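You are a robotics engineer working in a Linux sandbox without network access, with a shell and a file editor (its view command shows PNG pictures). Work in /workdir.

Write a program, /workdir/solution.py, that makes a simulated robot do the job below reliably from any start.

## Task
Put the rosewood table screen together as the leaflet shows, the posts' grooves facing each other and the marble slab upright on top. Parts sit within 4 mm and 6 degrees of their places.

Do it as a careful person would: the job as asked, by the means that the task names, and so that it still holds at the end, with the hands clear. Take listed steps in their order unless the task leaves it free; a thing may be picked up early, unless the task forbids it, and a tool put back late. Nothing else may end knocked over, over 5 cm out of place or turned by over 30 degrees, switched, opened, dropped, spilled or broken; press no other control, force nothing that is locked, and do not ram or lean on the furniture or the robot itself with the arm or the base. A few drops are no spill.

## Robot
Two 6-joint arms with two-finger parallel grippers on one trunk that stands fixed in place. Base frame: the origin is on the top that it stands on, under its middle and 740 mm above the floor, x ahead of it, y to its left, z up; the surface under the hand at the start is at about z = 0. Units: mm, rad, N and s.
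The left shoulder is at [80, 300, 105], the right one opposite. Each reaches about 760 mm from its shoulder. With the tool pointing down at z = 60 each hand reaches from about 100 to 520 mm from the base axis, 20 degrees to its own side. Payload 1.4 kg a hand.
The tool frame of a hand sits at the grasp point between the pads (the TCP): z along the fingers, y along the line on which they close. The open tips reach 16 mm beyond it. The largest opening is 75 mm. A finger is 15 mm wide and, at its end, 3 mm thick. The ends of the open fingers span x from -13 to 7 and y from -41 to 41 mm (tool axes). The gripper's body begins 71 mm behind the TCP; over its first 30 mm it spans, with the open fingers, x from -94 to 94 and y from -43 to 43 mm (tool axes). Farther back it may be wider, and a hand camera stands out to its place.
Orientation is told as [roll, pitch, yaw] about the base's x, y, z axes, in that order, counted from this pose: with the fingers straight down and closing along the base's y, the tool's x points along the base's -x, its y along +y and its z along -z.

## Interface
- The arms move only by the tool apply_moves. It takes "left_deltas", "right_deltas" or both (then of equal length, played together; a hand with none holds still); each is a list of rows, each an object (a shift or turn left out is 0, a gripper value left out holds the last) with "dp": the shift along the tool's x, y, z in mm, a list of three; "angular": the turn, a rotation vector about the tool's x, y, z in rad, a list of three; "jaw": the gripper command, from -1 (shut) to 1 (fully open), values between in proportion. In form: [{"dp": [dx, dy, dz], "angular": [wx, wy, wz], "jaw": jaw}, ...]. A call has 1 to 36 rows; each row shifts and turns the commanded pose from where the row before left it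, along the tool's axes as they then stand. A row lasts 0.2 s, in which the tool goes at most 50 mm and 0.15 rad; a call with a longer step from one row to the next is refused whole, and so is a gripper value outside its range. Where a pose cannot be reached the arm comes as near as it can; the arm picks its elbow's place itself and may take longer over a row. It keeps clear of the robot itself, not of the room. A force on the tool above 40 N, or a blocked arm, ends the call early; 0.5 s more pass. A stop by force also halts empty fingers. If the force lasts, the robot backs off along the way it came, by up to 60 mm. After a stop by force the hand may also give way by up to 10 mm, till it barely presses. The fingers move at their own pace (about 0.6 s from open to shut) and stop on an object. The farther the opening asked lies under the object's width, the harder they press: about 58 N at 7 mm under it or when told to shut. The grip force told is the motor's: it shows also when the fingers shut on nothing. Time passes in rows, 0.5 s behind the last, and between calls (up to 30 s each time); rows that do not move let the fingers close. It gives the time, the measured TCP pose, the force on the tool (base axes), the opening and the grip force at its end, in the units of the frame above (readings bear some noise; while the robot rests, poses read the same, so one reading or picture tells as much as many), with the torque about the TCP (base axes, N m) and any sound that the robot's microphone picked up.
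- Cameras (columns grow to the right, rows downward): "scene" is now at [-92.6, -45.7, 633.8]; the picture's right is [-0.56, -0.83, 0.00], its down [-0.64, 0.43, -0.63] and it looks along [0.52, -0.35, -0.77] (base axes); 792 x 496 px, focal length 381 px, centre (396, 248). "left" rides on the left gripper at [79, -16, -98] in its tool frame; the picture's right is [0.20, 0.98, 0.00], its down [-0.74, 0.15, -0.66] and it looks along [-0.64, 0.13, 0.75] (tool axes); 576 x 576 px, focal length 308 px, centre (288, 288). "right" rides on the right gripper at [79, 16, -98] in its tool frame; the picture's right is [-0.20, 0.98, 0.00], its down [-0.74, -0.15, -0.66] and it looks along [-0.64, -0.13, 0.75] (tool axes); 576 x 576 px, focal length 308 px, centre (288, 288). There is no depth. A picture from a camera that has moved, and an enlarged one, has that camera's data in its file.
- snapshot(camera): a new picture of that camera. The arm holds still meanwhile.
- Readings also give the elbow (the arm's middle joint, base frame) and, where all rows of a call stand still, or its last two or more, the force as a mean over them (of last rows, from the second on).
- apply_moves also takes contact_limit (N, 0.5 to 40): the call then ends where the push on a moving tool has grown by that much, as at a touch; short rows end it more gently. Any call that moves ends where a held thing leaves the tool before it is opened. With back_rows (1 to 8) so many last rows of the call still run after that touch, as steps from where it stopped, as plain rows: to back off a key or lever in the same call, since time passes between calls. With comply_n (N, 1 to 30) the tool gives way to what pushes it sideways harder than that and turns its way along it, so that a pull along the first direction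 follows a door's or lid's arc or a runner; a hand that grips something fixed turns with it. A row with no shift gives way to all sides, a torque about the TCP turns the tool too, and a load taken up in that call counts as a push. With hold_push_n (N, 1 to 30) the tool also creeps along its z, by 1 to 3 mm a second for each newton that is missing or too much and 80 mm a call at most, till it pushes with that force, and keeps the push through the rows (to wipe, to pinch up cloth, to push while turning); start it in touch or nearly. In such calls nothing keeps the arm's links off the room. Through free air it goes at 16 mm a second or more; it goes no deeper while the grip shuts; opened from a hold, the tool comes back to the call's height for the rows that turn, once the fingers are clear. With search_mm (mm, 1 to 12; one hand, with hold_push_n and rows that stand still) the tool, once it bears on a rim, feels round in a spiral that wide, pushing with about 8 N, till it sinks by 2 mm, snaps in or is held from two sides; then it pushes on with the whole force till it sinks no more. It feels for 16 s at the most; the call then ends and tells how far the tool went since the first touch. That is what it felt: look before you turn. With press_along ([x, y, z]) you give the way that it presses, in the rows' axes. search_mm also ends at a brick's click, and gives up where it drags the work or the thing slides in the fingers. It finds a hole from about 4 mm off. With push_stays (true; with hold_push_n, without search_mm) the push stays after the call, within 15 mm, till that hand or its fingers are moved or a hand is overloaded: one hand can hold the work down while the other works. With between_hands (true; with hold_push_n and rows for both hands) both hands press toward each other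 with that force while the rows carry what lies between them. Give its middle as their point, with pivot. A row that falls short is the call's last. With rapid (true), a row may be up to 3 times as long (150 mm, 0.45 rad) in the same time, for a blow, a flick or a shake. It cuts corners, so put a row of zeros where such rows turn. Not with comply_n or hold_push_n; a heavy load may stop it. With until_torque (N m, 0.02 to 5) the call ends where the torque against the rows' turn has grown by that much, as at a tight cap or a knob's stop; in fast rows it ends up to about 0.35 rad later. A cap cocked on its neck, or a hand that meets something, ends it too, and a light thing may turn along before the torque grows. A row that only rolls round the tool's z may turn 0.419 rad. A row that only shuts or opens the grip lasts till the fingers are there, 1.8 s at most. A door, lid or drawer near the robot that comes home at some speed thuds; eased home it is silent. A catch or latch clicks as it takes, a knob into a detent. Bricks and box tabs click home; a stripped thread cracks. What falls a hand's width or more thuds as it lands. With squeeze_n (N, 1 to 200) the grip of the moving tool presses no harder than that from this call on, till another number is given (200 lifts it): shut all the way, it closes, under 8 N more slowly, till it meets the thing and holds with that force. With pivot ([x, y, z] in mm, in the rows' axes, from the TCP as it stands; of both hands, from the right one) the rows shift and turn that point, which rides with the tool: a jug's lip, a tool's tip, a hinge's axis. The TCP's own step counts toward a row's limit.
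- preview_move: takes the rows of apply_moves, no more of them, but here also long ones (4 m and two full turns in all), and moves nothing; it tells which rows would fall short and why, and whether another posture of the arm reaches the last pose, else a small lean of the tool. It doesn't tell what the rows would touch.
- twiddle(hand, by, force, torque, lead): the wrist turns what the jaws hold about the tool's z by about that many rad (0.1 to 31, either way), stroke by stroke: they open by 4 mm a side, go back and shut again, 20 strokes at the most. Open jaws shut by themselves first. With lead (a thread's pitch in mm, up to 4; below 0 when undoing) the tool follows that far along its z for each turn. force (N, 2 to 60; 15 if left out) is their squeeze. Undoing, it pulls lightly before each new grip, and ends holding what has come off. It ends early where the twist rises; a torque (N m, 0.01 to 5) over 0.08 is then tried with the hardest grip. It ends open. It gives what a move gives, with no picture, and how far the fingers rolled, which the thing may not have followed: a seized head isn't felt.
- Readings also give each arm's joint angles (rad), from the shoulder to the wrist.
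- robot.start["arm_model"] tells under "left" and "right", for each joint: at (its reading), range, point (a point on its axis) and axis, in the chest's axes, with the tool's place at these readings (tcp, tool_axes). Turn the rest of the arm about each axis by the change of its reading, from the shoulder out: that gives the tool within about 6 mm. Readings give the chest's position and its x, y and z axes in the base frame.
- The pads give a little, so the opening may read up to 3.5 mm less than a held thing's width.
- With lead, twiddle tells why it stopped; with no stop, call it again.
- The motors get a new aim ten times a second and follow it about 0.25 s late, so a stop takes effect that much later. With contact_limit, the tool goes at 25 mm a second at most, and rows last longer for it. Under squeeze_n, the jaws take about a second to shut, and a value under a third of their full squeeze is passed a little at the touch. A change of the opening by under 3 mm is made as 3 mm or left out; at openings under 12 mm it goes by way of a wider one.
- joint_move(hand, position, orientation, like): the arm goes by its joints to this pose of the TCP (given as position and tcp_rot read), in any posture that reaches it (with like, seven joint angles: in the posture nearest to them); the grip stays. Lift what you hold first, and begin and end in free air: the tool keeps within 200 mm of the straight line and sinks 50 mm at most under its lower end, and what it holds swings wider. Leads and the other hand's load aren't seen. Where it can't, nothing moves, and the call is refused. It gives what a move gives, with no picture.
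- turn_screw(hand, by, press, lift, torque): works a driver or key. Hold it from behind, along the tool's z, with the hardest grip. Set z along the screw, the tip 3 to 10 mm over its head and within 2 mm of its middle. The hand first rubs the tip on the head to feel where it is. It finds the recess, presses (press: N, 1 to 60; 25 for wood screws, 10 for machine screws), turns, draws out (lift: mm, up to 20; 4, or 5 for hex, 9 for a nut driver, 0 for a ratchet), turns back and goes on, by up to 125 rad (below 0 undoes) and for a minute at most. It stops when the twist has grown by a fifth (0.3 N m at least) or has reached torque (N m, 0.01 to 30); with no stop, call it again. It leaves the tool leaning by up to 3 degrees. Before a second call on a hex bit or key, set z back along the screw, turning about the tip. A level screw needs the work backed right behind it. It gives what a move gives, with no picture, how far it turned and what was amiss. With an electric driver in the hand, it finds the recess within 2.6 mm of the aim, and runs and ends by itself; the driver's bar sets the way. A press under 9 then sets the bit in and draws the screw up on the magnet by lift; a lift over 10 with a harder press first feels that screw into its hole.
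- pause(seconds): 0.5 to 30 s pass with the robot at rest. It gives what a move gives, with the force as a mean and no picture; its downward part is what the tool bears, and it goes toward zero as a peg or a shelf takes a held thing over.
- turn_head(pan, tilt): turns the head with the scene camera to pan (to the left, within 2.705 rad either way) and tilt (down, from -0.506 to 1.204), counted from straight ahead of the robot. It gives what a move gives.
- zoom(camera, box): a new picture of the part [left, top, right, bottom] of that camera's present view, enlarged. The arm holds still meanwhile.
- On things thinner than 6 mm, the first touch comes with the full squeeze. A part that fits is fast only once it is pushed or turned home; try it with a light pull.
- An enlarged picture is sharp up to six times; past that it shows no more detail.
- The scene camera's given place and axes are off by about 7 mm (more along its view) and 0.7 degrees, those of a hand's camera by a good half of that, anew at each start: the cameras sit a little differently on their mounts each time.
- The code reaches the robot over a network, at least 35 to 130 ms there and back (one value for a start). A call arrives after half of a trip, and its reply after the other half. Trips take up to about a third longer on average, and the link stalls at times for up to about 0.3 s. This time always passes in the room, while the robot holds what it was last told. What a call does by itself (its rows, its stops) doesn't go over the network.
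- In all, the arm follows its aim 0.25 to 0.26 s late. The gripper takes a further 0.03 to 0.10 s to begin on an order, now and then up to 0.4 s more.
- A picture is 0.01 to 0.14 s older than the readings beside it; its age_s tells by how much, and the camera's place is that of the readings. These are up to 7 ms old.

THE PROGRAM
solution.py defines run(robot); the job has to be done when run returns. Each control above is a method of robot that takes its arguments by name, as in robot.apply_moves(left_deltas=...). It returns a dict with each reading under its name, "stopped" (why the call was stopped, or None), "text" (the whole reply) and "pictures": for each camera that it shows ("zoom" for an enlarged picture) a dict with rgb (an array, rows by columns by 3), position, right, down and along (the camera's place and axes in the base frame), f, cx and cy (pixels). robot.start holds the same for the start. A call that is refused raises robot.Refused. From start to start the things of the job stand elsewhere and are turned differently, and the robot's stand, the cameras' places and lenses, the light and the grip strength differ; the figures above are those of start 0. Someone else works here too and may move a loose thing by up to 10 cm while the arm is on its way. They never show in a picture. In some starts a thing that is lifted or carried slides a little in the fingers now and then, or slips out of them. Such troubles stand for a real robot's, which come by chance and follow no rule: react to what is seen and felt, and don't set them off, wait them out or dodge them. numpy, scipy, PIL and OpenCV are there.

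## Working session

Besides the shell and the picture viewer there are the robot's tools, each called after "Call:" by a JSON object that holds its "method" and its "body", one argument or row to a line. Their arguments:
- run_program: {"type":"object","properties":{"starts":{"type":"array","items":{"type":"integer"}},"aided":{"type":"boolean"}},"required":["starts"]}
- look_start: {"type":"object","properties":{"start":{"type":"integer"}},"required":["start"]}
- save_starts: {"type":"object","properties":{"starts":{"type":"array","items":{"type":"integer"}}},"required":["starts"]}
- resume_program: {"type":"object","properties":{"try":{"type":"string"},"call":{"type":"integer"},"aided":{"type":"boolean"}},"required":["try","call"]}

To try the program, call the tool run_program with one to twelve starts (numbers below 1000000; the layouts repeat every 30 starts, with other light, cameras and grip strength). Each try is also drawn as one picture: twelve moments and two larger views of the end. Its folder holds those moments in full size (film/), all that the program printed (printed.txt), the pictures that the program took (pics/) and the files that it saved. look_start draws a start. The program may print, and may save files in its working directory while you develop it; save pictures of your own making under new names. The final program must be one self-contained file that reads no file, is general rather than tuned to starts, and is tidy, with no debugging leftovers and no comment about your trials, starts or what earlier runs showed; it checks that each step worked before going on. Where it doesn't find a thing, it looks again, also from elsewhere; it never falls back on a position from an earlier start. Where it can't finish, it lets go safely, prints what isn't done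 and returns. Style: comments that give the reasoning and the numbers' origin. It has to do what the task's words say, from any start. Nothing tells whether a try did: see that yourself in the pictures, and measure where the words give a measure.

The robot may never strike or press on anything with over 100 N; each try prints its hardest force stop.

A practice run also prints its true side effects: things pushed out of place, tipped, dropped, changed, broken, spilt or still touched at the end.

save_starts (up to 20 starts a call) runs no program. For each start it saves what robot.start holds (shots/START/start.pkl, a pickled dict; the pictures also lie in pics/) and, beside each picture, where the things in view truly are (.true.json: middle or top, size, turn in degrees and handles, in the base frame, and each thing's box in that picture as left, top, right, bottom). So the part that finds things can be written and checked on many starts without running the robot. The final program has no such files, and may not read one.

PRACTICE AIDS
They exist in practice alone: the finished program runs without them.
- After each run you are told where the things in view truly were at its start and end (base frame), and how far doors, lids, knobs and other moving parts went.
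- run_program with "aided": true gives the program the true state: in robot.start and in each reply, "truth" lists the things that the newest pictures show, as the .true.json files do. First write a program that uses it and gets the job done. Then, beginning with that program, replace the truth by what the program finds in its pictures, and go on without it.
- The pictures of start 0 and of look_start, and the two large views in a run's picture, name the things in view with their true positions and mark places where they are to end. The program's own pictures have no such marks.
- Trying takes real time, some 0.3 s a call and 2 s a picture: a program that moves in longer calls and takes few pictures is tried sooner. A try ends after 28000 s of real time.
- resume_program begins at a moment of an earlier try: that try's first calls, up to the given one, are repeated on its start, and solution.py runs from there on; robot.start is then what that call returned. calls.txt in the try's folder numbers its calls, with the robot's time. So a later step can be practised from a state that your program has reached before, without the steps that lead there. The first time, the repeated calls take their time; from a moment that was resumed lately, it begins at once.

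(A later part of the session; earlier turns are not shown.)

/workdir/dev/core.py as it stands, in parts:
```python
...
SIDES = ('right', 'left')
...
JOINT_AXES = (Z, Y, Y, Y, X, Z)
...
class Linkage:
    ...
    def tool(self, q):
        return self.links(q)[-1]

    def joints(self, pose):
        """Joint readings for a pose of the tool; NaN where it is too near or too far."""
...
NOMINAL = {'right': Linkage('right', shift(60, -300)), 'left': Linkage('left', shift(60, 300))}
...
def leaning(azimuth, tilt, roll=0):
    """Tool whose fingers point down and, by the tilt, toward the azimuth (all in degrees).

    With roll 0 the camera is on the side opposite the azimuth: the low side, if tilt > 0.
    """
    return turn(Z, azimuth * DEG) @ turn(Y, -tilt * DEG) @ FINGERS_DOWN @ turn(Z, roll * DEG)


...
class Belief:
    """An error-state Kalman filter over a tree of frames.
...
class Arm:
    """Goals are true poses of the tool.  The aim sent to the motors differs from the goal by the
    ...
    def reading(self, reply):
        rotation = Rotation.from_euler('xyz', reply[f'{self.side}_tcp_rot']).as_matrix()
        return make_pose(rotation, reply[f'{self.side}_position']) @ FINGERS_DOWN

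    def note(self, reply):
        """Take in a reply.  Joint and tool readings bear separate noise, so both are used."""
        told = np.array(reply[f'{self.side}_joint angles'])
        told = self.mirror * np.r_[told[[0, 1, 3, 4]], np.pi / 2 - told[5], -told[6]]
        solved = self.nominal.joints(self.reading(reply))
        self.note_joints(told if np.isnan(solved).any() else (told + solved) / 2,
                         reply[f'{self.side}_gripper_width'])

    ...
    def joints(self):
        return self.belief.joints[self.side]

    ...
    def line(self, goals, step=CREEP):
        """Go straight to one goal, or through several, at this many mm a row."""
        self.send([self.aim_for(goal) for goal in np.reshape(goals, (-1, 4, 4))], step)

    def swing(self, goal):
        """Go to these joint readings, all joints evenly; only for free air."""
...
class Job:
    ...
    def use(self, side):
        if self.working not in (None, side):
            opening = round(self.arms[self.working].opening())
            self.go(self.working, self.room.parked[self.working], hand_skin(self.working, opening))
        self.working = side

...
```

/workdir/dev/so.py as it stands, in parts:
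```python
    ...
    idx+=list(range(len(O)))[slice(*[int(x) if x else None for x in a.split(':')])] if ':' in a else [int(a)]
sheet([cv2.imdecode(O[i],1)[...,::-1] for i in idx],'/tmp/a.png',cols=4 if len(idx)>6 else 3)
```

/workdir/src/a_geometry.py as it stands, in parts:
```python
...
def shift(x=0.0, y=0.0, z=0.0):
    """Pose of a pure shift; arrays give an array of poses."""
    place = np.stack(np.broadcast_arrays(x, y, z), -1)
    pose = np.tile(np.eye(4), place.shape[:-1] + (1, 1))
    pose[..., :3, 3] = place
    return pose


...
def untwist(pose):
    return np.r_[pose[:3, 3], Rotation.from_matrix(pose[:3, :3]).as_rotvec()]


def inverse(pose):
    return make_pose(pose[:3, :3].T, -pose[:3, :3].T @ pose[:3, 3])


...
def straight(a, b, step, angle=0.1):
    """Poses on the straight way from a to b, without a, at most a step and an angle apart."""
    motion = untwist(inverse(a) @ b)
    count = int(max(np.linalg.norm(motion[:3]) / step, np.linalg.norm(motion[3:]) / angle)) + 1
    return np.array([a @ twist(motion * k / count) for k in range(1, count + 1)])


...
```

```bash
cd /workdir; cat src/j_job.py; cat dev/dbg.py; cat dev/build.py; cat dev/env.sh
```

```text
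# ---------------------------------------------------------------------------------------------
# The job
# ---------------------------------------------------------------------------------------------

PRACTICE_VIEWS = 6


class Job:
    def __init__(self, robot):
        self.belief = Belief()
        self.arms = {side: Arm(robot, self.belief, side) for side in SIDES}
        self.eyes = Eyes(robot, self.belief, self.arms)
        self.standing, self.filled = {}, set()
        self.practised, self.failed, self.stand_moves, self.working = set(), [], 0, None
        self.room = None

    def space(self, side):
        return self.room.space(side, bodies_of(self.belief.scene()))

    def wake(self):
        """Draw both arms in, out of the head camera's way."""
        parked, reach = {}, []
        for side, arm in self.arms.items():
            start = self.belief.joints[side]
            parked[side] = np.r_[start[0], PARKED[1:]]
            reach += [apply(pose, body.corners) for q in (start, parked[side]) for body, pose in NOMINAL[side].bodies(q, WIDEST)]
            # Up first: the hand may start right behind the slab.
            arm.swing(start - [0, 0.3, 0, 0, 0, 0])
            arm.swing(parked[side])
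            self.eyes.mount(side)
        self.room = Room(self.belief, parked, np.vstack(reach))

    def take_stock(self):
        """Find whatever is missing: with the head's camera, and then where that cannot see."""
        shots = self.eyes.survey()
        self.room.widen(self.belief.scene())
        table = np.mgrid[0:600:30, -630:631:30, 5:6].reshape(3, -1).T.astype(float)
        spots = self.eyes.blind_spots(table[inside(self.room.limits, table)])
        # Nearest to the arm that stands among the parts first; a spot counts less once it was seen.
        worth = np.exp(-np.linalg.norm(spots - self.belief.pose('stand')[:3, 3], axis=1) / 200)
        for _ in range(6):
            if set(self.eyes.missing()) <= {'leaflet'}:
                break
            options = []
            for side in SIDES:
                q = self.free_postures(side)
                merit = self.eyes.in_sight(side, q, spots) @ worth
                options.append((merit.max(), side, q[np.argsort(-merit)]))
            _, side, q = max(options, key=lambda option: option[0])
            self.peek(side, q)
            worth[self.eyes.in_sight(side, self.belief.joints[side][None], spots)[0]] *= 0.25
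        self.room.widen(self.belief.scene())

    def free_postures(self, side):
        """Random postures with the hand pointing down and so clear that the arm's errors do not matter."""
        q = np.random.default_rng(0).uniform(JOINT_LOW + 0.2, JOINT_HIGH - 0.2, (150000, 6))
        tools = NOMINAL[side].tool(q)
        q = q[(tools[:, 2, 2] < -0.4) & (np.abs(tools[:, 2, 3] - 180) < 80)
              & (np.abs(NOMINAL[side].joints(tools) - q).max(1) < 1e-6)]
        return q[self.space(side).fits(q, hand_skin(side, WIDEST)[::9], 45.0)]

    def peek(self, side, postures):
        """Look from the first of the postures that the arm can get to."""
        self.use(side)
        space = self.space(side)
        if any(self.arms[side].travel(space, q, hand_skin(side, WIDEST), (35.0, ROOMY)) for q in postures[:20]):
            self.eyes.glance(side)

    def practise(self, side):
        """Look at the stand or the holder from very different postures, to learn the arm's errors."""
        q = self.free_postures(side)
        marks = np.array([self.belief.pose(name)[:3, 3] + 20 * UP for name in ('stand', 'holder')])
        q = q[self.eyes.in_sight(side, q, marks).any(1)]
        chosen = [WORKING_POSTURE]
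        for _ in range(PRACTICE_VIEWS):
            chosen.append(q[np.min([np.linalg.norm(q - other, axis=1) for other in chosen], 0).argmax()])
        del chosen[0]
        while chosen:
            here = self.belief.joints[side]
            nearest = chosen.pop(np.argmin([np.linalg.norm(here - other) for other in chosen]))
            self.peek(side, q[np.argsort(np.linalg.norm(q - nearest, axis=1))])
        self.practised.add(side)

    def use(self, side):
        if self.working not in (None, side):
            opening = round(self.arms[self.working].opening())
            self.go(self.working, self.room.parked[self.working], hand_skin(self.working, opening))
        self.working = side

    def go(self, side, q, skin):
        if not self.arms[side].travel(self.space(side), q, skin, (ROOMY, 12.0, 6.0)):
            raise Trouble(f'the {side} arm finds no free way')

    def must_see(self, camera, names, focus=None):
        for name, seen in self.eyes.look(camera, names, focus).items():
            if seen is False:
                raise Trouble(f'the {name} is not where it was')

    def pick(self, move):
        name, side, grasp = move[:3]
        arm, belief = self.arms[side], self.belief
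        names = [belief.parent[name], name] if belief.parent[name] else [name]
        way = move.ways[0]
        arm.set_opening(grasp.opening)

        def hand(back=0.0):
            return shift(*back * unit(way)) @ belief.pose(name) @ move.hand

        self.go(side, arm.joints_for(hand(np.linalg.norm(way))), open_skin(side, grasp))
        self.must_see(side, names)
        arm.line(hand(22.0), 10.0)
        self.must_see(side, names)
        arm.settle(hand(RUN_UP), way, 1.0)
        arm.line(hand())
        if np.linalg.norm(arm.miss(hand())) > 1.5:
            arm.learn(hand())
            arm.line(hand())
        arm.set_opening(0.0)
        if not -3.5 < arm.opening() - grasp.width < 2.0:
            raise Trouble(f'the grip on the {name} is {arm.opening():.0f} mm wide')
        # The pads have centred the thing and squared it up.
        held = inverse(belief.pose(side)) @ belief.pose(name)
        off = untwist(held @ grasp.pose)
        belief.put(name, side, twist(off * [1, 0, 1, 0, 1, 0]) @ inverse(grasp.pose), spread(0.1, 0.1))
        belief.loosen(name, 0.25 * self.eyes.freedom(name))

    def lower(self, arm, hand, press):
        """Creep down to a pose of the hand and a little on; returns how far above it the hand stuck."""
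        aimed = -arm.miss(hand)[2]
        while True:
            aimed = max(aimed - 15.0, -press)
            arm.line(shift(z=aimed) @ hand)
            height = -arm.miss(hand)[2]
            if aimed == -press or height - aimed > 7.0:
                return height

    def place(self, move):
        name, side, grasp = move[:3]
        arm, belief = self.arms[side], self.belief
        kind = kind_of(name)

        def goal():
            return belief.pose('stand' if move.seat else None) @ move.goal

        def hand(pose):
            return pose @ inverse(belief.local[name])

        def entry():
            return hand(entry_of(name, goal(), move.seat))

        lifted = shift(z=LIFT_OUT) @ arm.pose()
        arm.turn_back()
        arm.line(lifted)
        arm.line(shift(*move.ways[1]) @ lifted, 8.0)
        self.must_see(side, [name])
        skin = laden_skin(side, grasp, name)
        self.go(side, arm.joints_for(shift(*move.ways[2]) @ entry()), skin)
        names = [name, 'stand'] if move.seat else [name]
        self.must_see(side, names)
        arm.line(shift(z=6) @ entry(), 8.0)
        if move.seat:
            tip = np.array([0, 0, shape_of(name).corners[:, 2].min()])
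            for round_ in range(4):
                self.must_see(side, names)
                if round_ == 1:
                    self.eyes.look('scene', names)
                over = hand(shift(z=TRAVEL[kind] + HOVER) @ goal())
                point = apply(belief.local[name], tip[None])[0]
                if round_ > 1 and np.linalg.norm(arm.miss(over, point)[:2]) < 0.6:
                    break
                arm.settle(over, UP, 0.5, point)
        end = hand(shift(z=move.drop) @ goal())
        height = self.lower(arm, end, 0.0 if move.drop else 4.0)
        if height > 3.0:
            raise Trouble(f'the {name} sticks {height:.0f} mm above its place')
        arm.line(shift(z=height) @ end)
        belief.put(name, 'stand' if move.seat else None, move.goal, spread(0.2, 0.2))
        belief.loosen(name, 0.25 * self.eyes.freedom(name))
        arm.set_opening(grasp.opening)
        arm.turn_back()
        arm.line(shift(*20 * unit(move.ways[3])) @ end)
        arm.line(shift(*move.ways[3]) @ end, 8.0)
        self.must_see(side, names[::-1])
        if move.seat:
            self.standing[move.seat] = name
            errors = np.array([gap(belief.local[name], SEATS[move.seat] @ symmetry) for symmetry in SYMMETRIES[kind]])
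            if ((errors[:, 0] < 2.5) & (errors[:, 1] < 4 * DEG)).any():
                self.filled.add(move.seat)

    def carry_stand(self, move):
        side, grasp = move.side, move.grasp
        arm, belief = self.arms[side], self.belief
        start = belief.pose('stand')
        way = np.concatenate([start[None], straight(start, move.goal, 20, 0.1)]) @ inverse(belief.local['stand'])
        arm.line(np.concatenate([shift(z=move.drop + 1) @ way, way[-1:]]), 6.0)
        pose = belief.pose('stand')
        pose = shift(*pose[:2, 3]) @ turn(Z, np.arctan2(pose[1, 0], pose[0, 0]))
        belief.put('stand', None, pose, on_table('stand', pose, 4, 3))
        end = arm.pose()
        arm.line(end)
        arm.set_opening(grasp.opening)
        arm.turn_back()
        arm.line(shift(*20 * unit(move.ways[3])) @ end)
        arm.line(shift(*move.ways[3]) @ end, 8.0)
        self.must_see(side, ['stand'])

    def step(self):
        move = Planner(self.room, self.belief.scene(), self.standing, self.filled, self.failed).next_move(self.stand_moves < 4)
        if move is None:
            raise Trouble('no way is found to go on')
        self.use(move.side)
        if move.side not in self.practised:
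            return self.practise(move.side)
        move = move._replace(hand=inverse(self.belief.pose(move.name)) @ move.hand,
                             goal=inverse(self.belief.pose('stand' if move.seat else None)) @ move.goal)
        self.pick(move)
        self.stand_moves += move.name == 'stand'
        return self.carry_stand(move) if move.name == 'stand' and self.standing else self.place(move)


def run(robot):
    job = Job(robot)
    job.wake()
    job.take_stock()
    while len(job.filled) < len(SEATS):
        job.step()

# ======================= development appendix =======================
import pickle as _pk, time as _tm, traceback as _tb, base64 as _b64, zlib as _zl, sys as _sys
np.set_printoptions(precision=1, suppress=True, linewidth=220)
_LOG = open('log.txt', 'w'); _S = dict(calls=0, n=0, t0=_tm.time(), truth=None, t=0, pics=0)
OPT = dict(overlay=True, maxsteps=99)
def L(*a): print(f"[{_S['calls']}]", *a, file=_LOG, flush=True)
def P(*a): print(*a, flush=True); L('##', *a)
def tw(T): return untwist(T) * [1, 1, 1, 1 / DEG, 1 / DEG, 1 / DEG]
class _Robot:
    def __init__(s, r): s.r = r; s.start = r.start; s.Refused = r.Refused
    def __getattr__(s, n):
        f = getattr(s.r, n)
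        def g(**k):
            _S['calls'] += 1; r = f(**k); _S['t'] = r.get('t', _S['t'])
            if n in ('zoom', 'snapshot'): _S['pics'] += 1
            if r.get('truth'): _S['truth'] = r['truth']
            if r.get('stopped'): P('STOP', n, r['stopped'][:200])
            _S['last'] = r if 'right_ft_force' in r else _S.get('last')
            for key in r:
                if 'sound' in key and r[key]: P('SOUND', r[key])
            return r
        return g
def _overlay(view, members, pose, others, text, size=400):
    edges, _ = visible_edges(view, members, pose, others)
    px = view.project(apply(pose, edges.points)); im = (255 * (view.rgb / 255) ** 0.7).astype(np.uint8)
    if len(px): lo = px.min(0) - 25; hi = px.max(0) + 25; c = (lo + hi) / 2; h = max(hi - lo) / 2
    else: c = view.size / 2; h = max(view.size) / 2
    s = size / (2 * h); M = np.array([[s, 0, size / 2 - s * c[0]], [0, s, size / 2 - s * c[1]]])
    im = cv2.warpAffine(im, M, (size, size), flags=cv2.INTER_CUBIC)
    for p, w in zip(px, edges.weights):
        q = M @ [*p, 1]; cv2.circle(im, (int(round(q[0])), int(round(q[1]))), 0, (0, 255, 0) if w == 1 else (0, 255, 255), 1)
    cv2.putText(im, text, (3, 12), 0, 0.42, (255, 255, 0), 1)
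    return im
_OV = []
def _wrap(cls, name):
    def deco(f):
        o = getattr(cls, name); setattr(cls, name, lambda s, *a, **k: f(o, s, *a, **k))
    return deco
@_wrap(Eyes, 'fit')
def _(o, s, view, name, *a, **k):
    f = o(s, view, name, *a, **k); _S.setdefault('fits', []).append((name, f, s.belief.relative(view.camera, name)[0], s.model(view, name))); return f
def _report(view, res):
    fits = _S.pop('fits', []); good = [x for x in fits if x[1]]
    if not good: return
    name, f, exp, (mem, oth) = max(good, key=lambda x: x[1].support - (0.06 if res != 'id' and x is not fits[0] else 0))
    txt = f"{len(_OV)} c{_S['calls']} {view.camera[0]} {name} {res} " + '/'.join(f'{x[1].support:.2f}' for x in good) + f' sh{f.shown:.2f}'
    L('  fit', txt, 'f', round(view.focal), tw(inverse(exp) @ f.pose))
    _OV.append(cv2.imencode('.jpg', _overlay(view, mem, f.pose, oth, txt)[..., ::-1], [1, 90])[1])
@_wrap(Eyes, 'recognise')
def _(o, s, view, name, *a, **k):
    _S.pop('fits', None); r = o(s, view, name, *a, **k); _report(view, r); return r
@_wrap(Eyes, 'view')
def _(o, s, *a, **k):
    _S['view'] = o(s, *a, **k); return _S['view']
@_wrap(Eyes, 'identify')
def _(o, s, *a, **k):
    _S.pop('fits', None); r = o(s, *a, **k); _report(_S['view'], 'id'); return r
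_OBS = []
@_wrap(Belief, 'observe')
def _(o, s, observer, name, measured, information):
    if observer: _OBS.append(dict(call=_S['calls'], observer=observer, name=name, measured=measured, information=information, parent=s.parent[name], local=s.local[name], cam=s.local[observer],
                     head=s.local.get('head'), joints=dict(s.joints), lag=dict(s.lag), load=dict(s.load)))
    return o(s, observer, name, measured, information)
@_wrap(Arm, 'learn')
def _(o, s, goal):
    L('    learn miss', s.miss(goal), 'lead', s.lead * 1000); return o(s, goal)
@_wrap(Arm, 'line')
def _(o, s, goals, *a, **k):
    r = o(s, goals, *a, **k); g = np.reshape(goals, (-1, 4, 4))[-1]
    L('   line to', g[:3, 3], 'miss', s.miss(g), 'F', np.array(_S['last'][s.side + '_ft_force']), 'w', round(s.opening(), 1)); return r
@_wrap(Arm, 'settle')
def _(o, s, goal, back, tol, point=(0, 0, 0)):
    r = o(s, goal, back, tol, point); L('   settled', s.miss(goal, point), 'rot', tw(inverse(s.pose()) @ goal)[3:], 'F', np.array(_S['last'][s.side + '_ft_force'])); return r
@_wrap(Arm, 'swing')
def _(o, s, q):
    r = o(s, q); L('   swing', s.side, q.round(2).tolist(), 'err mrad', (q - s.joints()) * 1000); return r
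@_wrap(Arm, 'set_opening')
def _(o, s, w):
    r = o(s, w); L('   jaw', w, '->', s.opening()); return r
def _desc(m):
    h = m.goal @ m.grasp.pose
    return f"{m.name}:{m.side[0]} -> {m.seat or (m.goal[:2, 3].round().tolist(), round(np.degrees(np.arctan2(m.goal[1, 0], m.goal[0, 0]))))} tilt {np.degrees(np.arccos(min(1,-h[2, 2]))):.0f} drop {m.drop}"
@_wrap(Planner, 'next_move')
def _(o, s, *a, **k):
    t = _tm.time(); m = o(s, *a, **k)
    P(f"c{_S['calls']} {_tm.time() - _S['t0']:.0f}s plan({_tm.time() - t:.0f}s)", m and _desc(m)); m and L('ways', m.ways); return m
@_wrap(Job, 'step')
def _(o, s):
    _S['n'] += 1
    if _S['n'] > OPT['maxsteps']: raise SystemError('max steps')
    _save(s, f"state_{_S['calls']}.pkl")
    for n, T in s.belief.scene().items(): L('  at', n, (T @ [*shape_of(n).centre, 1])[:3], 'rel', tw(s.belief.local[n]))
    return o(s)
class _Pk(_pk.Pickler):
    def persistent_id(s, o):
        if isinstance(o, _Robot): return 'robot'
        if isinstance(o, np.ndarray) and o.ndim == 3 and o.size > 300000: return 'img'
        if isinstance(o, type) and o.__name__ in globals() and globals()[o.__name__] is o and o.__module__ == Job.__module__: return 'cls' + o.__name__
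def _dump(o):
    if isinstance(o, _Robot): return ('@robot',)
    if isinstance(o, Belief) and _S.get('inb'): return ('@belief',)
    if type(o).__name__ in ('Job', 'Belief', 'Arm', 'Eyes', 'View', 'Room'):
        return ('@obj', type(o).__name__, {k: _dump(v) for k, v in vars(o).items() if k not in ('rgb', 'channels', 'robot', 'belief', 'arms', 'nominal')})
    if isinstance(o, dict): return {k: _dump(v) for k, v in o.items()}
    return o
def _load(o):
    if isinstance(o, tuple) and o and isinstance(o[0], str) and o[0] == '@obj':
        x = object.__new__(globals()[o[1]]); x.__dict__.update({k: _load(v) for k, v in o[2].items()}); return x
    if isinstance(o, dict): return {k: _load(v) for k, v in o.items()}
    return o
def _save(job, path):
    _pk.dump(dict(job=_dump(job), belief=_dump(job.belief), arms=_dump(job.arms), calls=_S['calls']), open(path, 'wb'))
def _restore(d, robot, job=None):
    d = _load(d); j = d['job']
    if job is not None: job.__dict__.update(vars(j)); j = job
    j.belief = d['belief']; j.arms = d['arms']; _S['calls'] = d['calls']
    for x in (j.eyes, *j.arms.values()): x.robot = robot; x.belief = j.belief
    j.eyes.arms = j.arms; j.robot = robot; j.room.belief = j.belief
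    for k, a in j.arms.items(): a.nominal = NOMINAL[k]
    return j
STATE = None
_run = run
def run(robot):
    R = _Robot(robot)
    globals().update({k: v for k, v in OPT.items() if k.isupper()})
    if STATE:
        d = _pk.loads(_zl.decompress(_b64.b64decode(STATE)))
        Job.__init__ = lambda s, r: _restore(d, r, s) and None
        Job.wake = Job.take_stock = lambda s: None
    try: _run(R)
    except Exception as e: P('EXC', repr(e)); L(_tb.format_exc()); isinstance(e, (Trouble, SystemError)) or print(''.join(_tb.format_tb(e.__traceback__)[-2:])[-400:])
    _pk.dump(_OV, open('ov.pkl', 'wb')); _pk.dump(_OBS, open('obs.pkl', 'wb'))
    P(f"end calls {_S['calls']} pics {_S['pics']} real {_tm.time() - _S['t0']:.0f}s sim {_S['t']:.0f}s")
import glob,sys,base64,zlib
src=''.join(open(f).read() for f in sorted(glob.glob('/workdir/src/[a-z]_*.py'))).rstrip()+'\n'
open('/workdir/dev/core.py','w').write(src)
if len(sys.argv)>1:
    extra=''
    for f in sys.argv[1:]:
        if f.endswith('.py'): extra+='\n'+open('/workdir/dev/'+f).read()
        elif f.endswith('.pkl'): extra+='\nSTATE=%r\n'%base64.b64encode(zlib.compress(open(f,'rb').read())).decode()
        elif '=' in f: extra+='\nOPT.update(%s)\n'%f
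    open('/workdir/solution.py','w').write(src+extra)
export OMP_NUM_THREADS=1 OPENBLAS_NUM_THREADS=1; ulimit -v 1900000; cd /workdir/dev
par(){ s=$1; shift; printf '%s\n' "$@" | xargs -P2 -n1 timeout 250 python $s 2>&1; }
```

```bash
cd /workdir; grep -n -v "swing" runs/015_start20/log.txt | awk -F'[][]' '$2>=279' | cut -c1-190 | head -120; tail -20 runs/015_start20/printed.txt
```

```text
438:[279]   fit 125 c279 r stand True 0.51/0.51 sh0.70 f 433 [ 0.2  0.8 -0.2  0.   0.1 -0.6]
439:[279]   fit 126 c279 r bracket2 True 0.64/0.64 sh0.76 f 433 [-0.   0.1  0.5  0.2 -0.6  0.9]
440:[279]   at holder [338.4  22.7  10.4] rel [341.8  22.   -0.   -0.    0.  -10.9]
441:[279]   at bracket1 [ 391.5 -250.7   52.3] rel [ 78.1 -29.1  27.8   0.4  -0.1  90.5]
442:[279]   at bracket2 [ 241.  -209.    52.4] rel [-78.1 -29.1  28.    0.5  -0.2  90.9]
443:[279]   at bracket3 [298.8  50.7  45.1] rel [-48.   20.   20.8   0.    0.    0. ]
444:[279]   at bracket4 [306.3  90.   45.1] rel [-48.   60.   20.8   0.    0.    0. ]
445:[279]   at panel [341.9  22.   25.2] rel [ 0.  0.  6.  0.  0. 90.]
446:[279]   at slab [387.4  13.3  88.4] rel [46.4  0.   6.   0.   0.  90. ]
447:[279]   at leaflet1 [ 586.2 -217.4  132.5] rel [ 489.7 -216.5   -0.     0.     0.   -90.5]
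448:[279]   at leaflet2 [615.7 496.4 132.5] rel [519.2 496.6   0.   -0.   -0.  -90.1]
449:[279]   at stand [ 324.  -201.9   13.9] rel [ 324.  -202.     0.1   -0.1   -0.   -15.5]
450:[279]   at rail [ 411.  -428.8    8. ] rel [ 411.  -428.8   -0.    -0.    -0.   -99.2]
451:[279]   at post1 [ 399.8 -222.7   81.2] rel [  78.1    0.1   27.6   -1.    -0.  -180. ]
452:[279]   at post2 [ 248.7 -181.    81.3] rel [-78.1   0.   27.8  -0.1   0.1  -0.1]
453:[279] ## c279 466s plan(1s) bracket3:l -> bracket2 tilt 55 drop 0
454:[279] ways [array([ 0.,  0., 80.]), array([ 0.,  0., 16.]), array([ 4.7, 17.1, 26.6]), array([ 8.3, 29.9, 46.6])]
457:[282]   fit 127 c282 l stand True 0.72/0.74 sh0.04 f 308 [ 2.9 -0.8 -0.4  0.1 -0.2  0. ]
458:[282]   fit 128 c282 l holder True 0.65/0.65 sh0.67 f 308 [ 0.4  1.1  1.4  0.1 -0.9  0.2]
460:[284]   fit 129 c284 l stand True 0.72/0.73 sh0.19 f 308 [-2.9 -1.8 -0.8 -0.1  0.  -0.3]
461:[284]   fit 130 c284 l holder True 0.73/0.73 sh0.73 f 308 [-0.4 -1.3 -0.3 -0.1  0.1 -0.1]
463:[286]   fit 131 c286 l stand True 0.62/0.62 sh0.70 f 308 [ 1.4 -0.3  1.5 -0.1 -0.1  0.2]
464:[286]   fit 132 c286 l holder True 0.70/0.70 sh0.67 f 308 [-0.3 -0.4 -0.1 -0.  -0.  -0.1]
465:[286]   fit 133 c286 l rail True 0.78/0.79 sh0.36 f 308 [ 0.6 -0.2  0.   0.   0.  -0.3]
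469:[290]   fit 134 c290 l stand True 0.72/0.72 sh0.05 f 308 [ 0.5 -1.7  1.7 -0.1 -0.1 -0.3]
470:[290]   fit 135 c290 l holder True 0.72/0.72 sh0.70 f 308 [ 0.1  1.1 -0.2  0.   0.   0.2]
472:[292]   fit 136 c292 l stand True 0.65/0.65 sh0.71 f 308 [ 2.   5.1 -2.7  0.6 -0.1  0.7]
473:[292]   fit 137 c292 l holder True 0.67/0.68 sh0.77 f 308 [-0.4 -0.2 -0.6 -0.2  0.1  0.1]
474:[292]   fit 138 c292 l rail True 0.90/0.90 sh0.67 f 308 [-0.4  0.4 -0.3 -0.   0.   0. ]
477:[295]   fit 139 c295 l stand True 0.67/0.67 sh0.41 f 308 [ 0.4  2.8 -0.7 -0.1  0.1 -0.1]
478:[295]   fit 140 c295 l holder None 0.55/0.62 sh0.08 f 308 [ 2.2  1.1 -0.  -0.   0.  -1.6]
479:[295]   fit 141 c295 l rail True 0.80/0.81 sh1.00 f 308 [ 0.5 -0.8 -0.4  0.   0.1 -0.2]
480:[295]   at holder [338.3  22.8  10.3] rel [341.8  22.2  -0.1  -0.    0.  -10.7]
481:[295]   at bracket1 [ 391.9 -249.5   52.4] rel [ 78.1 -29.1  27.8   0.4  -0.1  90.5]
482:[295]   at bracket2 [ 241.2 -208.3   52.5] rel [-78.1 -29.1  28.    0.5  -0.2  90.9]
483:[295]   at bracket3 [298.6  50.7  45.1] rel [-48.   20.   20.8   0.    0.    0. ]
484:[295]   at bracket4 [306.   90.   45.1] rel [-48.   60.   20.8   0.    0.    0. ]
485:[295]   at panel [341.8  22.2  25.1] rel [ 0.  0.  6.  0.  0. 90.]
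486:[295]   at slab [387.4  13.5  88.4] rel [46.4  0.   6.   0.   0.  90. ]
487:[295]   at leaflet1 [ 586.2 -216.8  132.5] rel [ 489.7 -216.    -0.     0.     0.   -90.5]
488:[295]   at leaflet2 [615.5 496.8 132.5] rel [519.  496.9   0.   -0.   -0.  -90.1]
489:[295]   at stand [ 324.2 -201.    14. ] rel [ 324.2 -201.     0.2   -0.    -0.   -15.3]
490:[295]   at rail [ 411.3 -428.6    8. ] rel [ 411.3 -428.6   -0.     0.     0.   -99.3]
491:[295]   at post1 [ 400.1 -221.6   81.3] rel [  78.1    0.1   27.6   -1.    -0.  -180. ]
492:[295]   at post2 [ 248.9 -180.3   81.4] rel [-78.1   0.   27.8  -0.1   0.1  -0.1]
493:[295] ## c295 492s plan(1s) bracket3:l -> bracket2 tilt 55 drop 0
494:[295] ways [array([ 0.,  0., 80.]), array([ 0.,  0., 16.]), array([ 4.7, 17.1, 26.6]), array([ 8.2, 30. , 46.6])]
495:[296]    jaw 20 -> 20.1
498:[299]   fit 142 c299 l holder True 0.60/0.60 sh0.50 f 308 [-1.   0.  -0.1 -0.1  0.1 -0. ]
499:[299]   fit 143 c299 l bracket3 True 0.51/0.53 sh0.77 f 308 [ 0.1 -0.4  0.2 -0.3 -0.7 -0.2]
500:[300]    line to [285.2  53.2  64.8] miss [-1.4  1.1 -3.5] F [0.  0.  1.7] w 20.1
501:[301]   fit 144 c301 l holder True 0.65/0.65 sh0.52 f 308 [-0.1 -0.4  0.2 -0.  -0.  -0.1]
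502:[301]   fit 145 c301 l bracket3 True 0.57/0.58 sh0.78 f 308 [ 0.1  0.  -0.   0.1 -0.2 -0.1]
503:[302]     learn miss [-1.1  1.  -2.6] lead [0. 0. 0. 0. 0. 0.]
504:[303]    settled [-0.1 -0.1  0.4] rot [-0.2 -0.1  0.1] F [ 0.6 -0.1  1.4]
505:[304]    line to [285.1  53.2  42.7] miss [ 0.1  0.4 -0.4] F [-0.3  0.1  2.7] w 20.1
506:[305]    jaw 0.0 -> 7.2
507:[306]    line to [285.5  53.   64.4] miss [-0.4  0.5  4.2] F [ 0.   0.1 -0.9] w 7.2
508:[307]    line to [285.5  53.   80.4] miss [-0.5  0.   4. ] F [-1.   0.  -1.8] w 7.2
509:[308]   fit 146 c308 l bracket3 True 0.56/0.67 sh0.33 f 694 [-0.1  0.3  0.4  0.1 -0.4 -0.4]
512:[311]   fit 147 c311 l bracket3 True 0.65/0.68 sh0.35 f 419 [ 0.3  0.  -0.1 -0.1  0.4 -0.1]
513:[311]   fit 148 c311 l stand True 0.54/0.55 sh0.61 f 419 [-0.3  0.7 -0.6  0.2 -0.   0.1]
514:[312]    line to [ 260.4 -137.    76.9] miss [-1.3 -2.  -1.5] F [-1.9  3.   0.1] w 7.2
515:[313]   fit 149 c313 l bracket3 True 0.68/0.70 sh0.35 f 384 [ 0.1 -0.  -0.  -0.1  0.2 -0. ]
516:[313]   fit 150 c313 l stand True 0.51/0.52 sh0.58 f 384 [-2.  -0.8 -0.6  0.1  0.1 -0.1]
517:[314]     learn miss [-2.3  0.4 -5.7] lead [0. 0. 0. 0. 0. 0.]
518:[315]    settled [-0.2  0.1 -0. ] rot [-0.1 -0.2  0.1] F [ 0.3 -0.2  1.7]
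519:[316]   fit 151 c316 l bracket3 True 0.67/0.71 sh0.33 f 376 [ 0.1  0.  -0.1  0.   0.1 -0. ]
520:[316]   fit 152 c316 l stand True 0.54/0.54 sh0.55 f 376 [-0.6 -0.2 -0.5  0.1  0.   0.2]
521:[317]   fit 153 c317 s stand True 0.44/0.44 sh0.63 f 1229 [ 0.7 -0.3 -0.1  0.   0.   0. ]
522:[318]     learn miss [-0.2 -0.5  1.6] lead [ -4.1   5.6  12.6 -12.7   2.8   4.9]
523:[319]     learn miss [ 1.2 -0.   2.1] lead [ -5.3   2.2  12.5 -13.3   3.2   1.9]
524:[320]     learn miss [ 0.3 -0.2  3.3] lead [ -2.8  -1.8  13.2 -16.3   1.4  -1.1]
525:[321]     learn miss [1.8 0.7 0.4] lead [-2.2 -5.2  4.1 -3.2 -0.1 -4.2]
526:[322]    settled [-0.4  0.2 -0.9] rot [ 0.  -0.1 -0.1] F [ 0.4 -1.2  0.3]
527:[323]   fit 154 c323 l bracket3 True 0.69/0.74 sh0.34 f 376 [-0.2  0.   0.1 -0.  -0.  -0. ]
528:[323]   fit 155 c323 l stand True 0.55/0.55 sh0.56 f 376 [ 0.7  0.2  0.2  0.  -0.1  0.4]
529:[324]     learn miss [-0.5 -0.  -0.2] lead [ 2.2 -6.3  6.  -6.9 -1.6 -2.9]
530:[325]     learn miss [-0.7  0.1 -1.1] lead [ 1.9 -6.2  6.8 -7.9 -2.3  1. ]
531:[326]     learn miss [-0.4 -0.4 -0.7] lead [ 0.9 -4.3  7.2 -7.2 -2.4  3.7]
532:[327]     learn miss [ 0.5 -0.1 -0.3] lead [-0.5 -1.9  5.6 -5.9 -1.6  4.5]
533:[328]     learn miss [-0.3  0.3 -2.6] lead [-0.2  1.   0.5  0.3 -0.6  1.9]
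534:[329]    settled [ 0.2 -0.2 -0. ] rot [ 0.1  0.2 -0. ] F [ 1.6 -1.   0.4]
535:[330]   fit 156 c330 l bracket3 True 0.66/0.71 sh0.33 f 380 [-0. -0. -0. -0.  0.  0.]
536:[330]   fit 157 c330 l stand True 0.53/0.54 sh0.56 f 380 [-1.5 -1.1 -0.2  0.   0.  -0.1]
537:[331]     learn miss [-1.1 -0.5 -0.3] lead [-0.7  4.2  5.4 -5.1 -0.3 -0.7]
538:[332]     learn miss [ 1.6 -0.6 -0.4] lead [-3.6  6.7  0.   2.6  1.2 -1.5]
539:[333]     learn miss [ 1.2  0.7 -0.1] lead [-1.2  8.9  2.3 -8.2 -0.6 -2.5]
540:[334]     learn miss [0.3 0.3 1.8] lead [  2.3   8.4   4.5 -10.6  -2.7  -4.6]
541:[335]     learn miss [-0.7  0.4 -0.2] lead [ 3.8  7.4 -3.1  1.3 -5.  -4.5]
542:[336]     learn miss [-0.4  0.5  0.8] lead [ 3.6  6.3 -1.4  2.5 -6.8 -4.5]
543:[337]     learn miss [-0.7 -0.5  0.5] lead [ 4.1  4.9 -3.3  8.5 -9.  -4. ]
544:[337]    settled [-0.7 -0.6  0.5] rot [ 0.1 -0.1  0.1] F [-0.5 -0.1  1.4]
545:[338]    line to [ 257.5 -143.5   55.3] miss [-1.2  0.2 -6. ] F [-0.3  1.9  1.9] w 7.2
546:[339]    line to [ 257.5 -143.5   44.8] miss [ -1.5   3.8 -14.8] F [-0.5  2.1  4.4] w 7.2
547:[339] ## EXC Trouble('the bracket3 sticks 11 mm above its place')
548:[339] Traceback (most recent call last):
567:[339] ## end calls 339 pics 97 real 575s sim 553s
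c34 67s plan(22s) stand:r -> ([320.0, -200.0], -15) tilt 0 drop 0
c48 119s plan(18s) stand:r -> ([320.0, -200.0], -15) tilt 0 drop 0
c70 168s plan(16s) post1:r -> post1 tilt 55 drop 0
c107 224s plan(1s) post2:r -> ([173.0, -348.0], -111) tilt 18 drop 0
c130 246s plan(1s) post2:r -> post2 tilt 63 drop 0
c168 298s plan(0s) post2:r -> post2 tilt 48 drop 0
c208 359s plan(1s) bracket1:r -> bracket3 tilt 55 drop 0
c245 415s plan(1s) bracket2:r -> bracket4 tilt 55 drop 0
c279 466s plan(1s) bracket3:l -> bracket2 tilt 55 drop 0
c295 492s plan(1s) bracket3:l -> bracket2 tilt 55 drop 0
EXC Trouble('the bracket3 sticks 11 mm above its place')
end calls 339 pics 97 real 575s sim 553s
```

```bash
. /workdir/dev/env.sh; cat > x_fric.py <<'EOF'

import pickle
def run(robot):
    belief = Belief(); arms = {s: Arm(robot, belief, s) for s in SIDES}
    rng = np.random.default_rng(1); out = []
    for side, poses in (('right', [shift(330, -330, 220) @ leaning(0, 20), shift(440, -330, 200) @ leaning(0, 55)]), ('left', [shift(340, 300, 240) @ leaning(-30, 40)])):
        arm = arms[side]
        arm.swing(arm.joints() - [0, 0.3, 0, 0, 0, 0])
        for P in poses:
            q0 = NOMINAL[side].joints(P); print(side, q0.round(2))
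            arm.swing(q0); q = q0.copy()
            for k in range(70):
                sc = np.array([1, 1, 1, 2, 2, 2]) * (0.003 if k % 3 else 0.010)
                q = q0 + 0.85 * (q - q0) + rng.normal(size=6) * sc
                goal = NOMINAL[side].tool(q); rows = []
                for aim in straight(arm.aim, goal, 3.0, 0.03):
                    m, arm.aim = untwist(inverse(arm.aim) @ aim), aim
                    rows.append({'dp': m[:3].tolist(), 'angular': m[3:].tolist()})
                r = robot.apply_moves(**{f'{side}_deltas': rows}); arm.note(r)
                rec = dict(side=side, q0=q0, aim=q.copy(), q=arm.joints().copy(), n=len(rows), F=r[f'{side}_ft_force'], T=r[f'{side}_wrist_torque'], told=r[f'{side}_joint angles'], pose=arm.reading(r), pics=list(r.get('pictures', {})))
                if k % 10 == 9:
                    r = robot.pause(seconds=3); arm.note(r); rec['later'] = arm.joints().copy(); rec['Fl'] = r[f'{side}_ft_force']; rec['Tl'] = r[f'{side}_wrist_torque']
                out.append(rec)
    pickle.dump(out, open('fric.pkl', 'wb')); print(out[-1])
EOF
python build.py x_fric.py
```

```text
(no output)
```

Call:
{"method": "run_program", "body": {
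  "starts": [20],
  "aided": true
}}

```text
start 20: the program ran to its end; ended at 280 s after 238 calls; force stops 0; side effects: none; picture: runs/016_start20/film.png
truly, at the start (base frame, mm): screen stand middle [357.0, -204.0, 14.0], turned 91.0 degrees; grooved post middle [162.0, -416.0, 9.0], turned 76.0 degrees; grooved post middle [250.0, -424.0, 9.0], turned 67.0 degrees; carved bracket middle [310.0, 91.0, 46.0], turned 169.0 degrees; carved bracket middle [302.0, 52.0, 46.0], turned 169.0 degrees; carved bracket middle [295.0, 12.0, 46.0], turned 169.0 degrees; carved bracket middle [287.0, -27.0, 46.0], turned 169.0 degrees; carved panel middle [345.0, 23.0, 25.0], turned -101.0 degrees; cross rail middle [414.0, -426.0, 8.0], turned -99.0 degrees; marble slab middle [391.0, 14.0, 89.0], turned -101.0 degrees; small block middle [378.0, 275.0, 11.0], turned 10.0 degrees; large cap block middle [413.0, 360.0, 18.0], turned -82.0 degrees; small block middle [388.0, 210.0, 11.0], turned -76.0 degrees; small block middle [306.0, 307.0, 11.0], turned -87.0 degrees; small block middle [306.0, 239.0, 11.0], turned -99.0 degrees; small block middle [306.0, 375.0, 11.0], turned -6.0 degrees
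truly, at the end (base frame, mm): screen stand middle [357.0, -204.0, 14.0], turned 91.0 degrees; grooved post middle [162.0, -416.0, 9.0], turned 76.0 degrees; grooved post middle [250.0, -424.0, 9.0], turned 67.0 degrees; carved bracket middle [310.0, 91.0, 46.0], turned 169.0 degrees; carved bracket middle [302.0, 52.0, 46.0], turned 169.0 degrees; carved bracket middle [295.0, 12.0, 46.0], turned 169.0 degrees; carved bracket middle [287.0, -27.0, 46.0], turned 169.0 degrees; carved panel middle [345.0, 23.0, 25.0], turned -101.0 degrees; cross rail middle [414.0, -426.0, 8.0], turned -99.0 degrees; marble slab middle [391.0, 14.0, 89.0], turned -101.0 degrees; leaflet middle [573.0, -216.0, 133.0], turned -90.0 degrees; small block middle [306.0, 307.0, 11.0], turned -87.0 degrees; small block middle [378.0, 275.0, 11.0], turned 10.0 degrees; small block middle [306.0, 239.0, 11.0], turned -99.0 degrees; small block middle [306.0, 375.0, 11.0], turned -6.0 degrees; large cap block middle [413.0, 360.0, 18.0], turned -82.0 degrees
right [-0.12 -0.09  1.52  1.36  0.04  0.11]
right [-0.11 -0.24  2.    0.42  0.09  0.06]
left [ 0.17 -0.28  1.69  1.16 -0.42 -0.56]
{'side': 'left', 'q0': array([ 0.16726526, -0.27821612,  1.68616458,  1.15959903, -0.42200065,
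       -0.56458678]), 'aim': array([ 0.16277588, -0.29088565,  1.71555194,  1.15119159, -0.39463623,
       -0.4942125 ]), 'q': array([ 0.16542856, -0.29509917,  1.71167833,  1.1453167 , -0.40185005,
       -0.50047239]), 'n': 5, 'F': [0.5, -0.1, 0.2], 'T': [-0.03, 0.0, -0.02], 'told': [-0.166, -0.295, 0.0, 1.712, 1.145, 1.168, -0.501], 'pose': array([[-6.95559986e-01,  4.48080680e-01,  5.61622659e-01,
         3.36400000e+02],
       [ 3.31714756e-01,  8.93673995e-01, -3.02178940e-01,
         2.99900000e+02],
       [-6.37308110e-01, -2.38850558e-02, -7.70238844e-01,
         2.36600000e+02],
       [ 0.00000000e+00,  0.00000000e+00,  0.00000000e+00,
         1.00000000e+00]]), 'pics': [], 'later': array([ 0.16585853, -0.29484938,  1.71162589,  1.14579383, -0.40296269,
       -0.50106745]), 'Fl': [0.4, 0.3, 0.8], 'Tl': [0.03, -0.02, -0.02]}
```

```bash
. /workdir/dev/env.sh; cat > f1.py <<'EOF'
import pickle, numpy as np, matplotlib; matplotlib.use('Agg'); import matplotlib.pyplot as plt
from core import *
np.set_printoptions(precision=2, suppress=True, linewidth=200)
D = pickle.load(open('../runs/016_start20/fric.pkl','rb'))
fig, ax = plt.subplots(3, 6, figsize=(20, 9))
for b in range(3):
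    d = D[70*b:70*b+70]; aim = np.array([r['aim'] for r in d]); q = np.array([r['q'] for r in d])
    for j in range(6):
        ax[b, j].plot(np.diff(q[:, j])*1e3, (aim-q)[1:, j]*1e3, '.'); ax[b, j].grid(); ax[b,j].set_xlim(-15,15) if j<3 else ax[b,j].set_xlim(-30,30)
    print('creep', np.array([r['later']-r['q'] for r in d if 'later' in r]).std(0)*1e3)
    # stiffness
    tau = []
    for r in d:
        links = NOMINAL[r['side']].links(r['q']); p = links[-1][:3,3]
        tau.append([l[:3,a] @ (np.cross((p-l[:3,3])/1000, r['F']) + r['T']) for l,a in zip(links, JOINT_AXES)])
    tau = np.array(tau)
    print('K', [np.polyfit((aim-q)[:,j], tau[:,j], 1).round(2).tolist() for j in range(6)], [round(np.corrcoef((aim-q)[:,j], tau[:,j])[0,1],2) for j in range(6)])
plt.tight_layout(); plt.savefig('/tmp/a.png', dpi=70)
EOF
python f1.py
```

```text
Traceback (most recent call last):
  File "/workdir/dev/f1.py", line 1, in <module>
    import pickle, numpy as np, matplotlib; matplotlib.use('Agg'); import matplotlib.pyplot as plt
    ^^^^^^^^^^^^^^^^^^^^^^^^^^^^^^^^^^^^^^
ModuleNotFoundError: No module named 'matplotlib'
```

View /tmp/a.png

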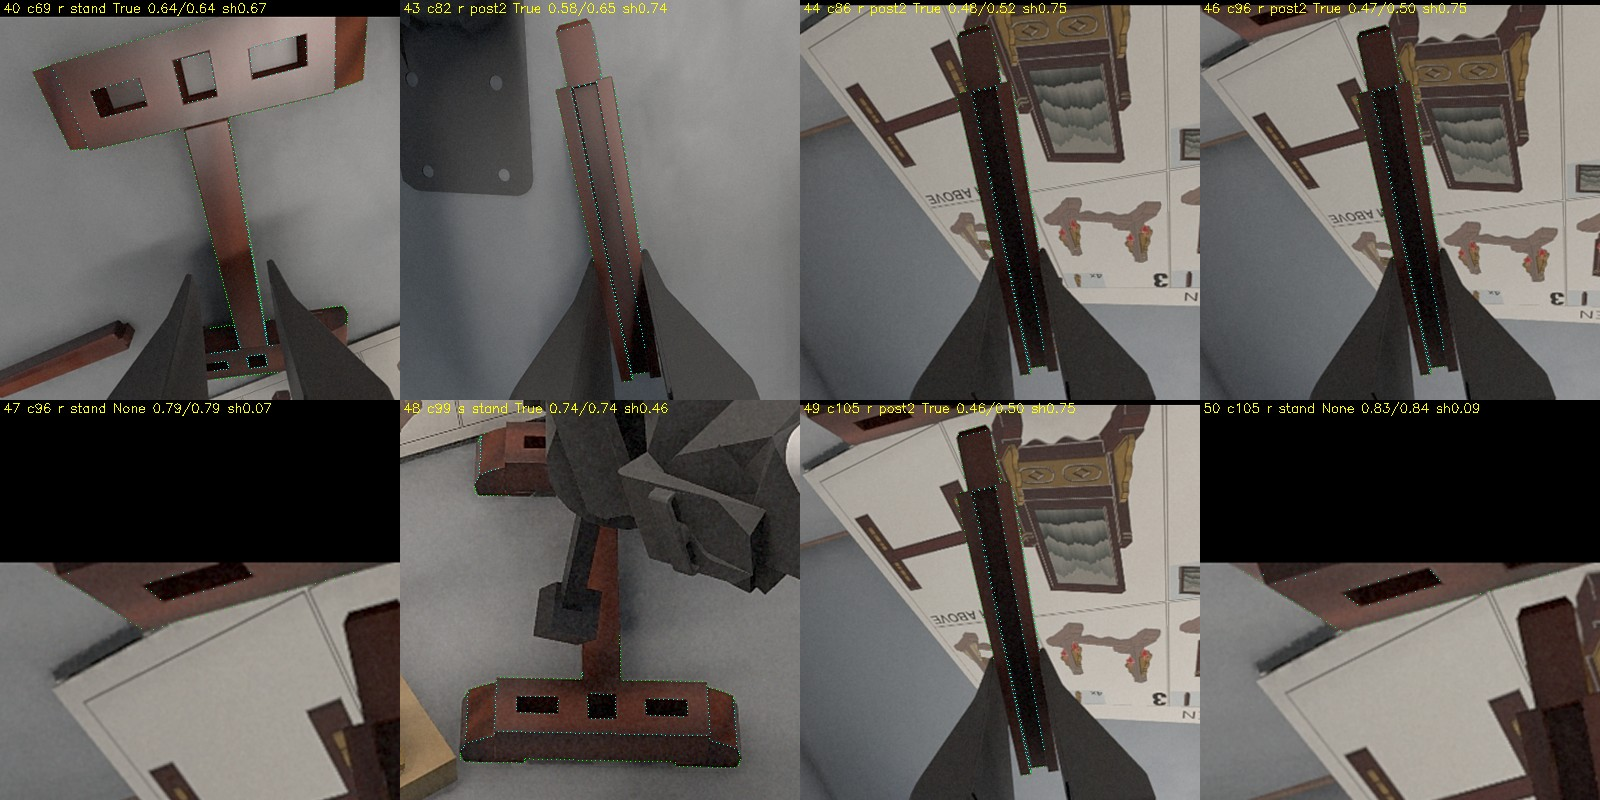

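```bash
. /workdir/dev/env.sh; cat > pl.py <<'EOF'
import numpy as np, cv2
def scatter(x, y, xl, yl, title='', size=(260, 240), c=None):
    im = np.full((size[1], size[0], 3), 255, np.uint8)
    f = lambda a, b: (int((a - xl[0]) / (xl[1] - xl[0]) * size[0]), int((yl[1] - b) / (yl[1] - yl[0]) * size[1]))
    for v in np.arange(np.ceil(yl[0] / 5) * 5, yl[1], 5): cv2.line(im, f(xl[0], v), f(xl[1], v), (220, 220, 220) if v else (120, 120, 120))
    cv2.line(im, f(0, yl[0]), f(0, yl[1]), (120, 120, 120))
    for k, (a, b) in enumerate(zip(x, y)): cv2.circle(im, f(np.clip(a, xl[0]*.98, xl[1]*.98), b), 2, (200, 0, 0) if c is None else c[k], -1)
    cv2.putText(im, title, (3, 12), 0, 0.42, (0, 0, 0)); cv2.rectangle(im, (0, 0), (size[0] - 1, size[1] - 1), 0)
    return im
EOF
cat > f1.py <<'EOF'
import pickle, numpy as np
from core import *
from pl import *
np.set_printoptions(precision=2, suppress=True, linewidth=200)
D = pickle.load(open('../runs/016_start20/fric.pkl','rb')); rows=[]
for b in range(3):
    d = D[70*b:70*b+70]; aim = np.array([r['aim'] for r in d]); q = np.array([r['q'] for r in d])
    rows.append(np.hstack([scatter(np.diff(q[:, j])*1e3, (aim-q)[1:, j]*1e3, (-20,20), (-20,20), f'j{j}') for j in range(6)]))
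    print('creep', np.array([r['later']-r['q'] for r in d if 'later' in r]).std(0)*1e3)
    tau = []
    for r in d:
        links = NOMINAL[r['side']].links(r['q']); p = links[-1][:3,3]
        tau.append([l[:3,a] @ (np.cross((p-l[:3,3])/1000, r['F']) + r['T']) for l,a in zip(links, JOINT_AXES)])
    tau = np.array(tau)
    print('K', [np.polyfit((aim-q)[:,j], tau[:,j], 1).round(2).tolist() for j in range(6)], [round(np.corrcoef((aim-q)[:,j], tau[:,j])[0,1],2) for j in range(6)])
cv2.imwrite('/tmp/a.png', np.vstack(rows))
EOF
python f1.py
```

```text
creep [0.36 0.49 0.66 0.62 0.51 0.48]
K [[-23.95, -0.02], [-4.09, 0.04], [-55.85, -0.04], [-20.96, -0.03], [-1.28, -0.01], [-4.59, -0.0]] [np.float64(-0.43), np.float64(-0.07), np.float64(-0.5), np.float64(-0.3), np.float64(-0.07), np.float64(-0.38)]
creep [1.24 0.76 0.64 0.75 1.03 0.52]
K [[-15.24, 0.01], [-11.87, 0.05], [-79.53, -0.11], [0.68, 0.03], [-0.78, -0.01], [-5.27, -0.01]] [np.float64(-0.19), np.float64(-0.21), np.float64(-0.56), np.float64(0.01), np.float64(-0.04), np.float64(-0.48)]
creep [0.6  0.53 0.76 0.38 0.67 0.47]
K [[-26.9, -0.0], [6.61, 0.02], [-72.12, -0.27], [-2.11, -0.01], [-0.02, 0.02], [-3.28, -0.0]] [np.float64(-0.32), np.float64(0.09), np.float64(-0.64), np.float64(-0.03), np.float64(-0.0), np.float64(-0.28)]
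```

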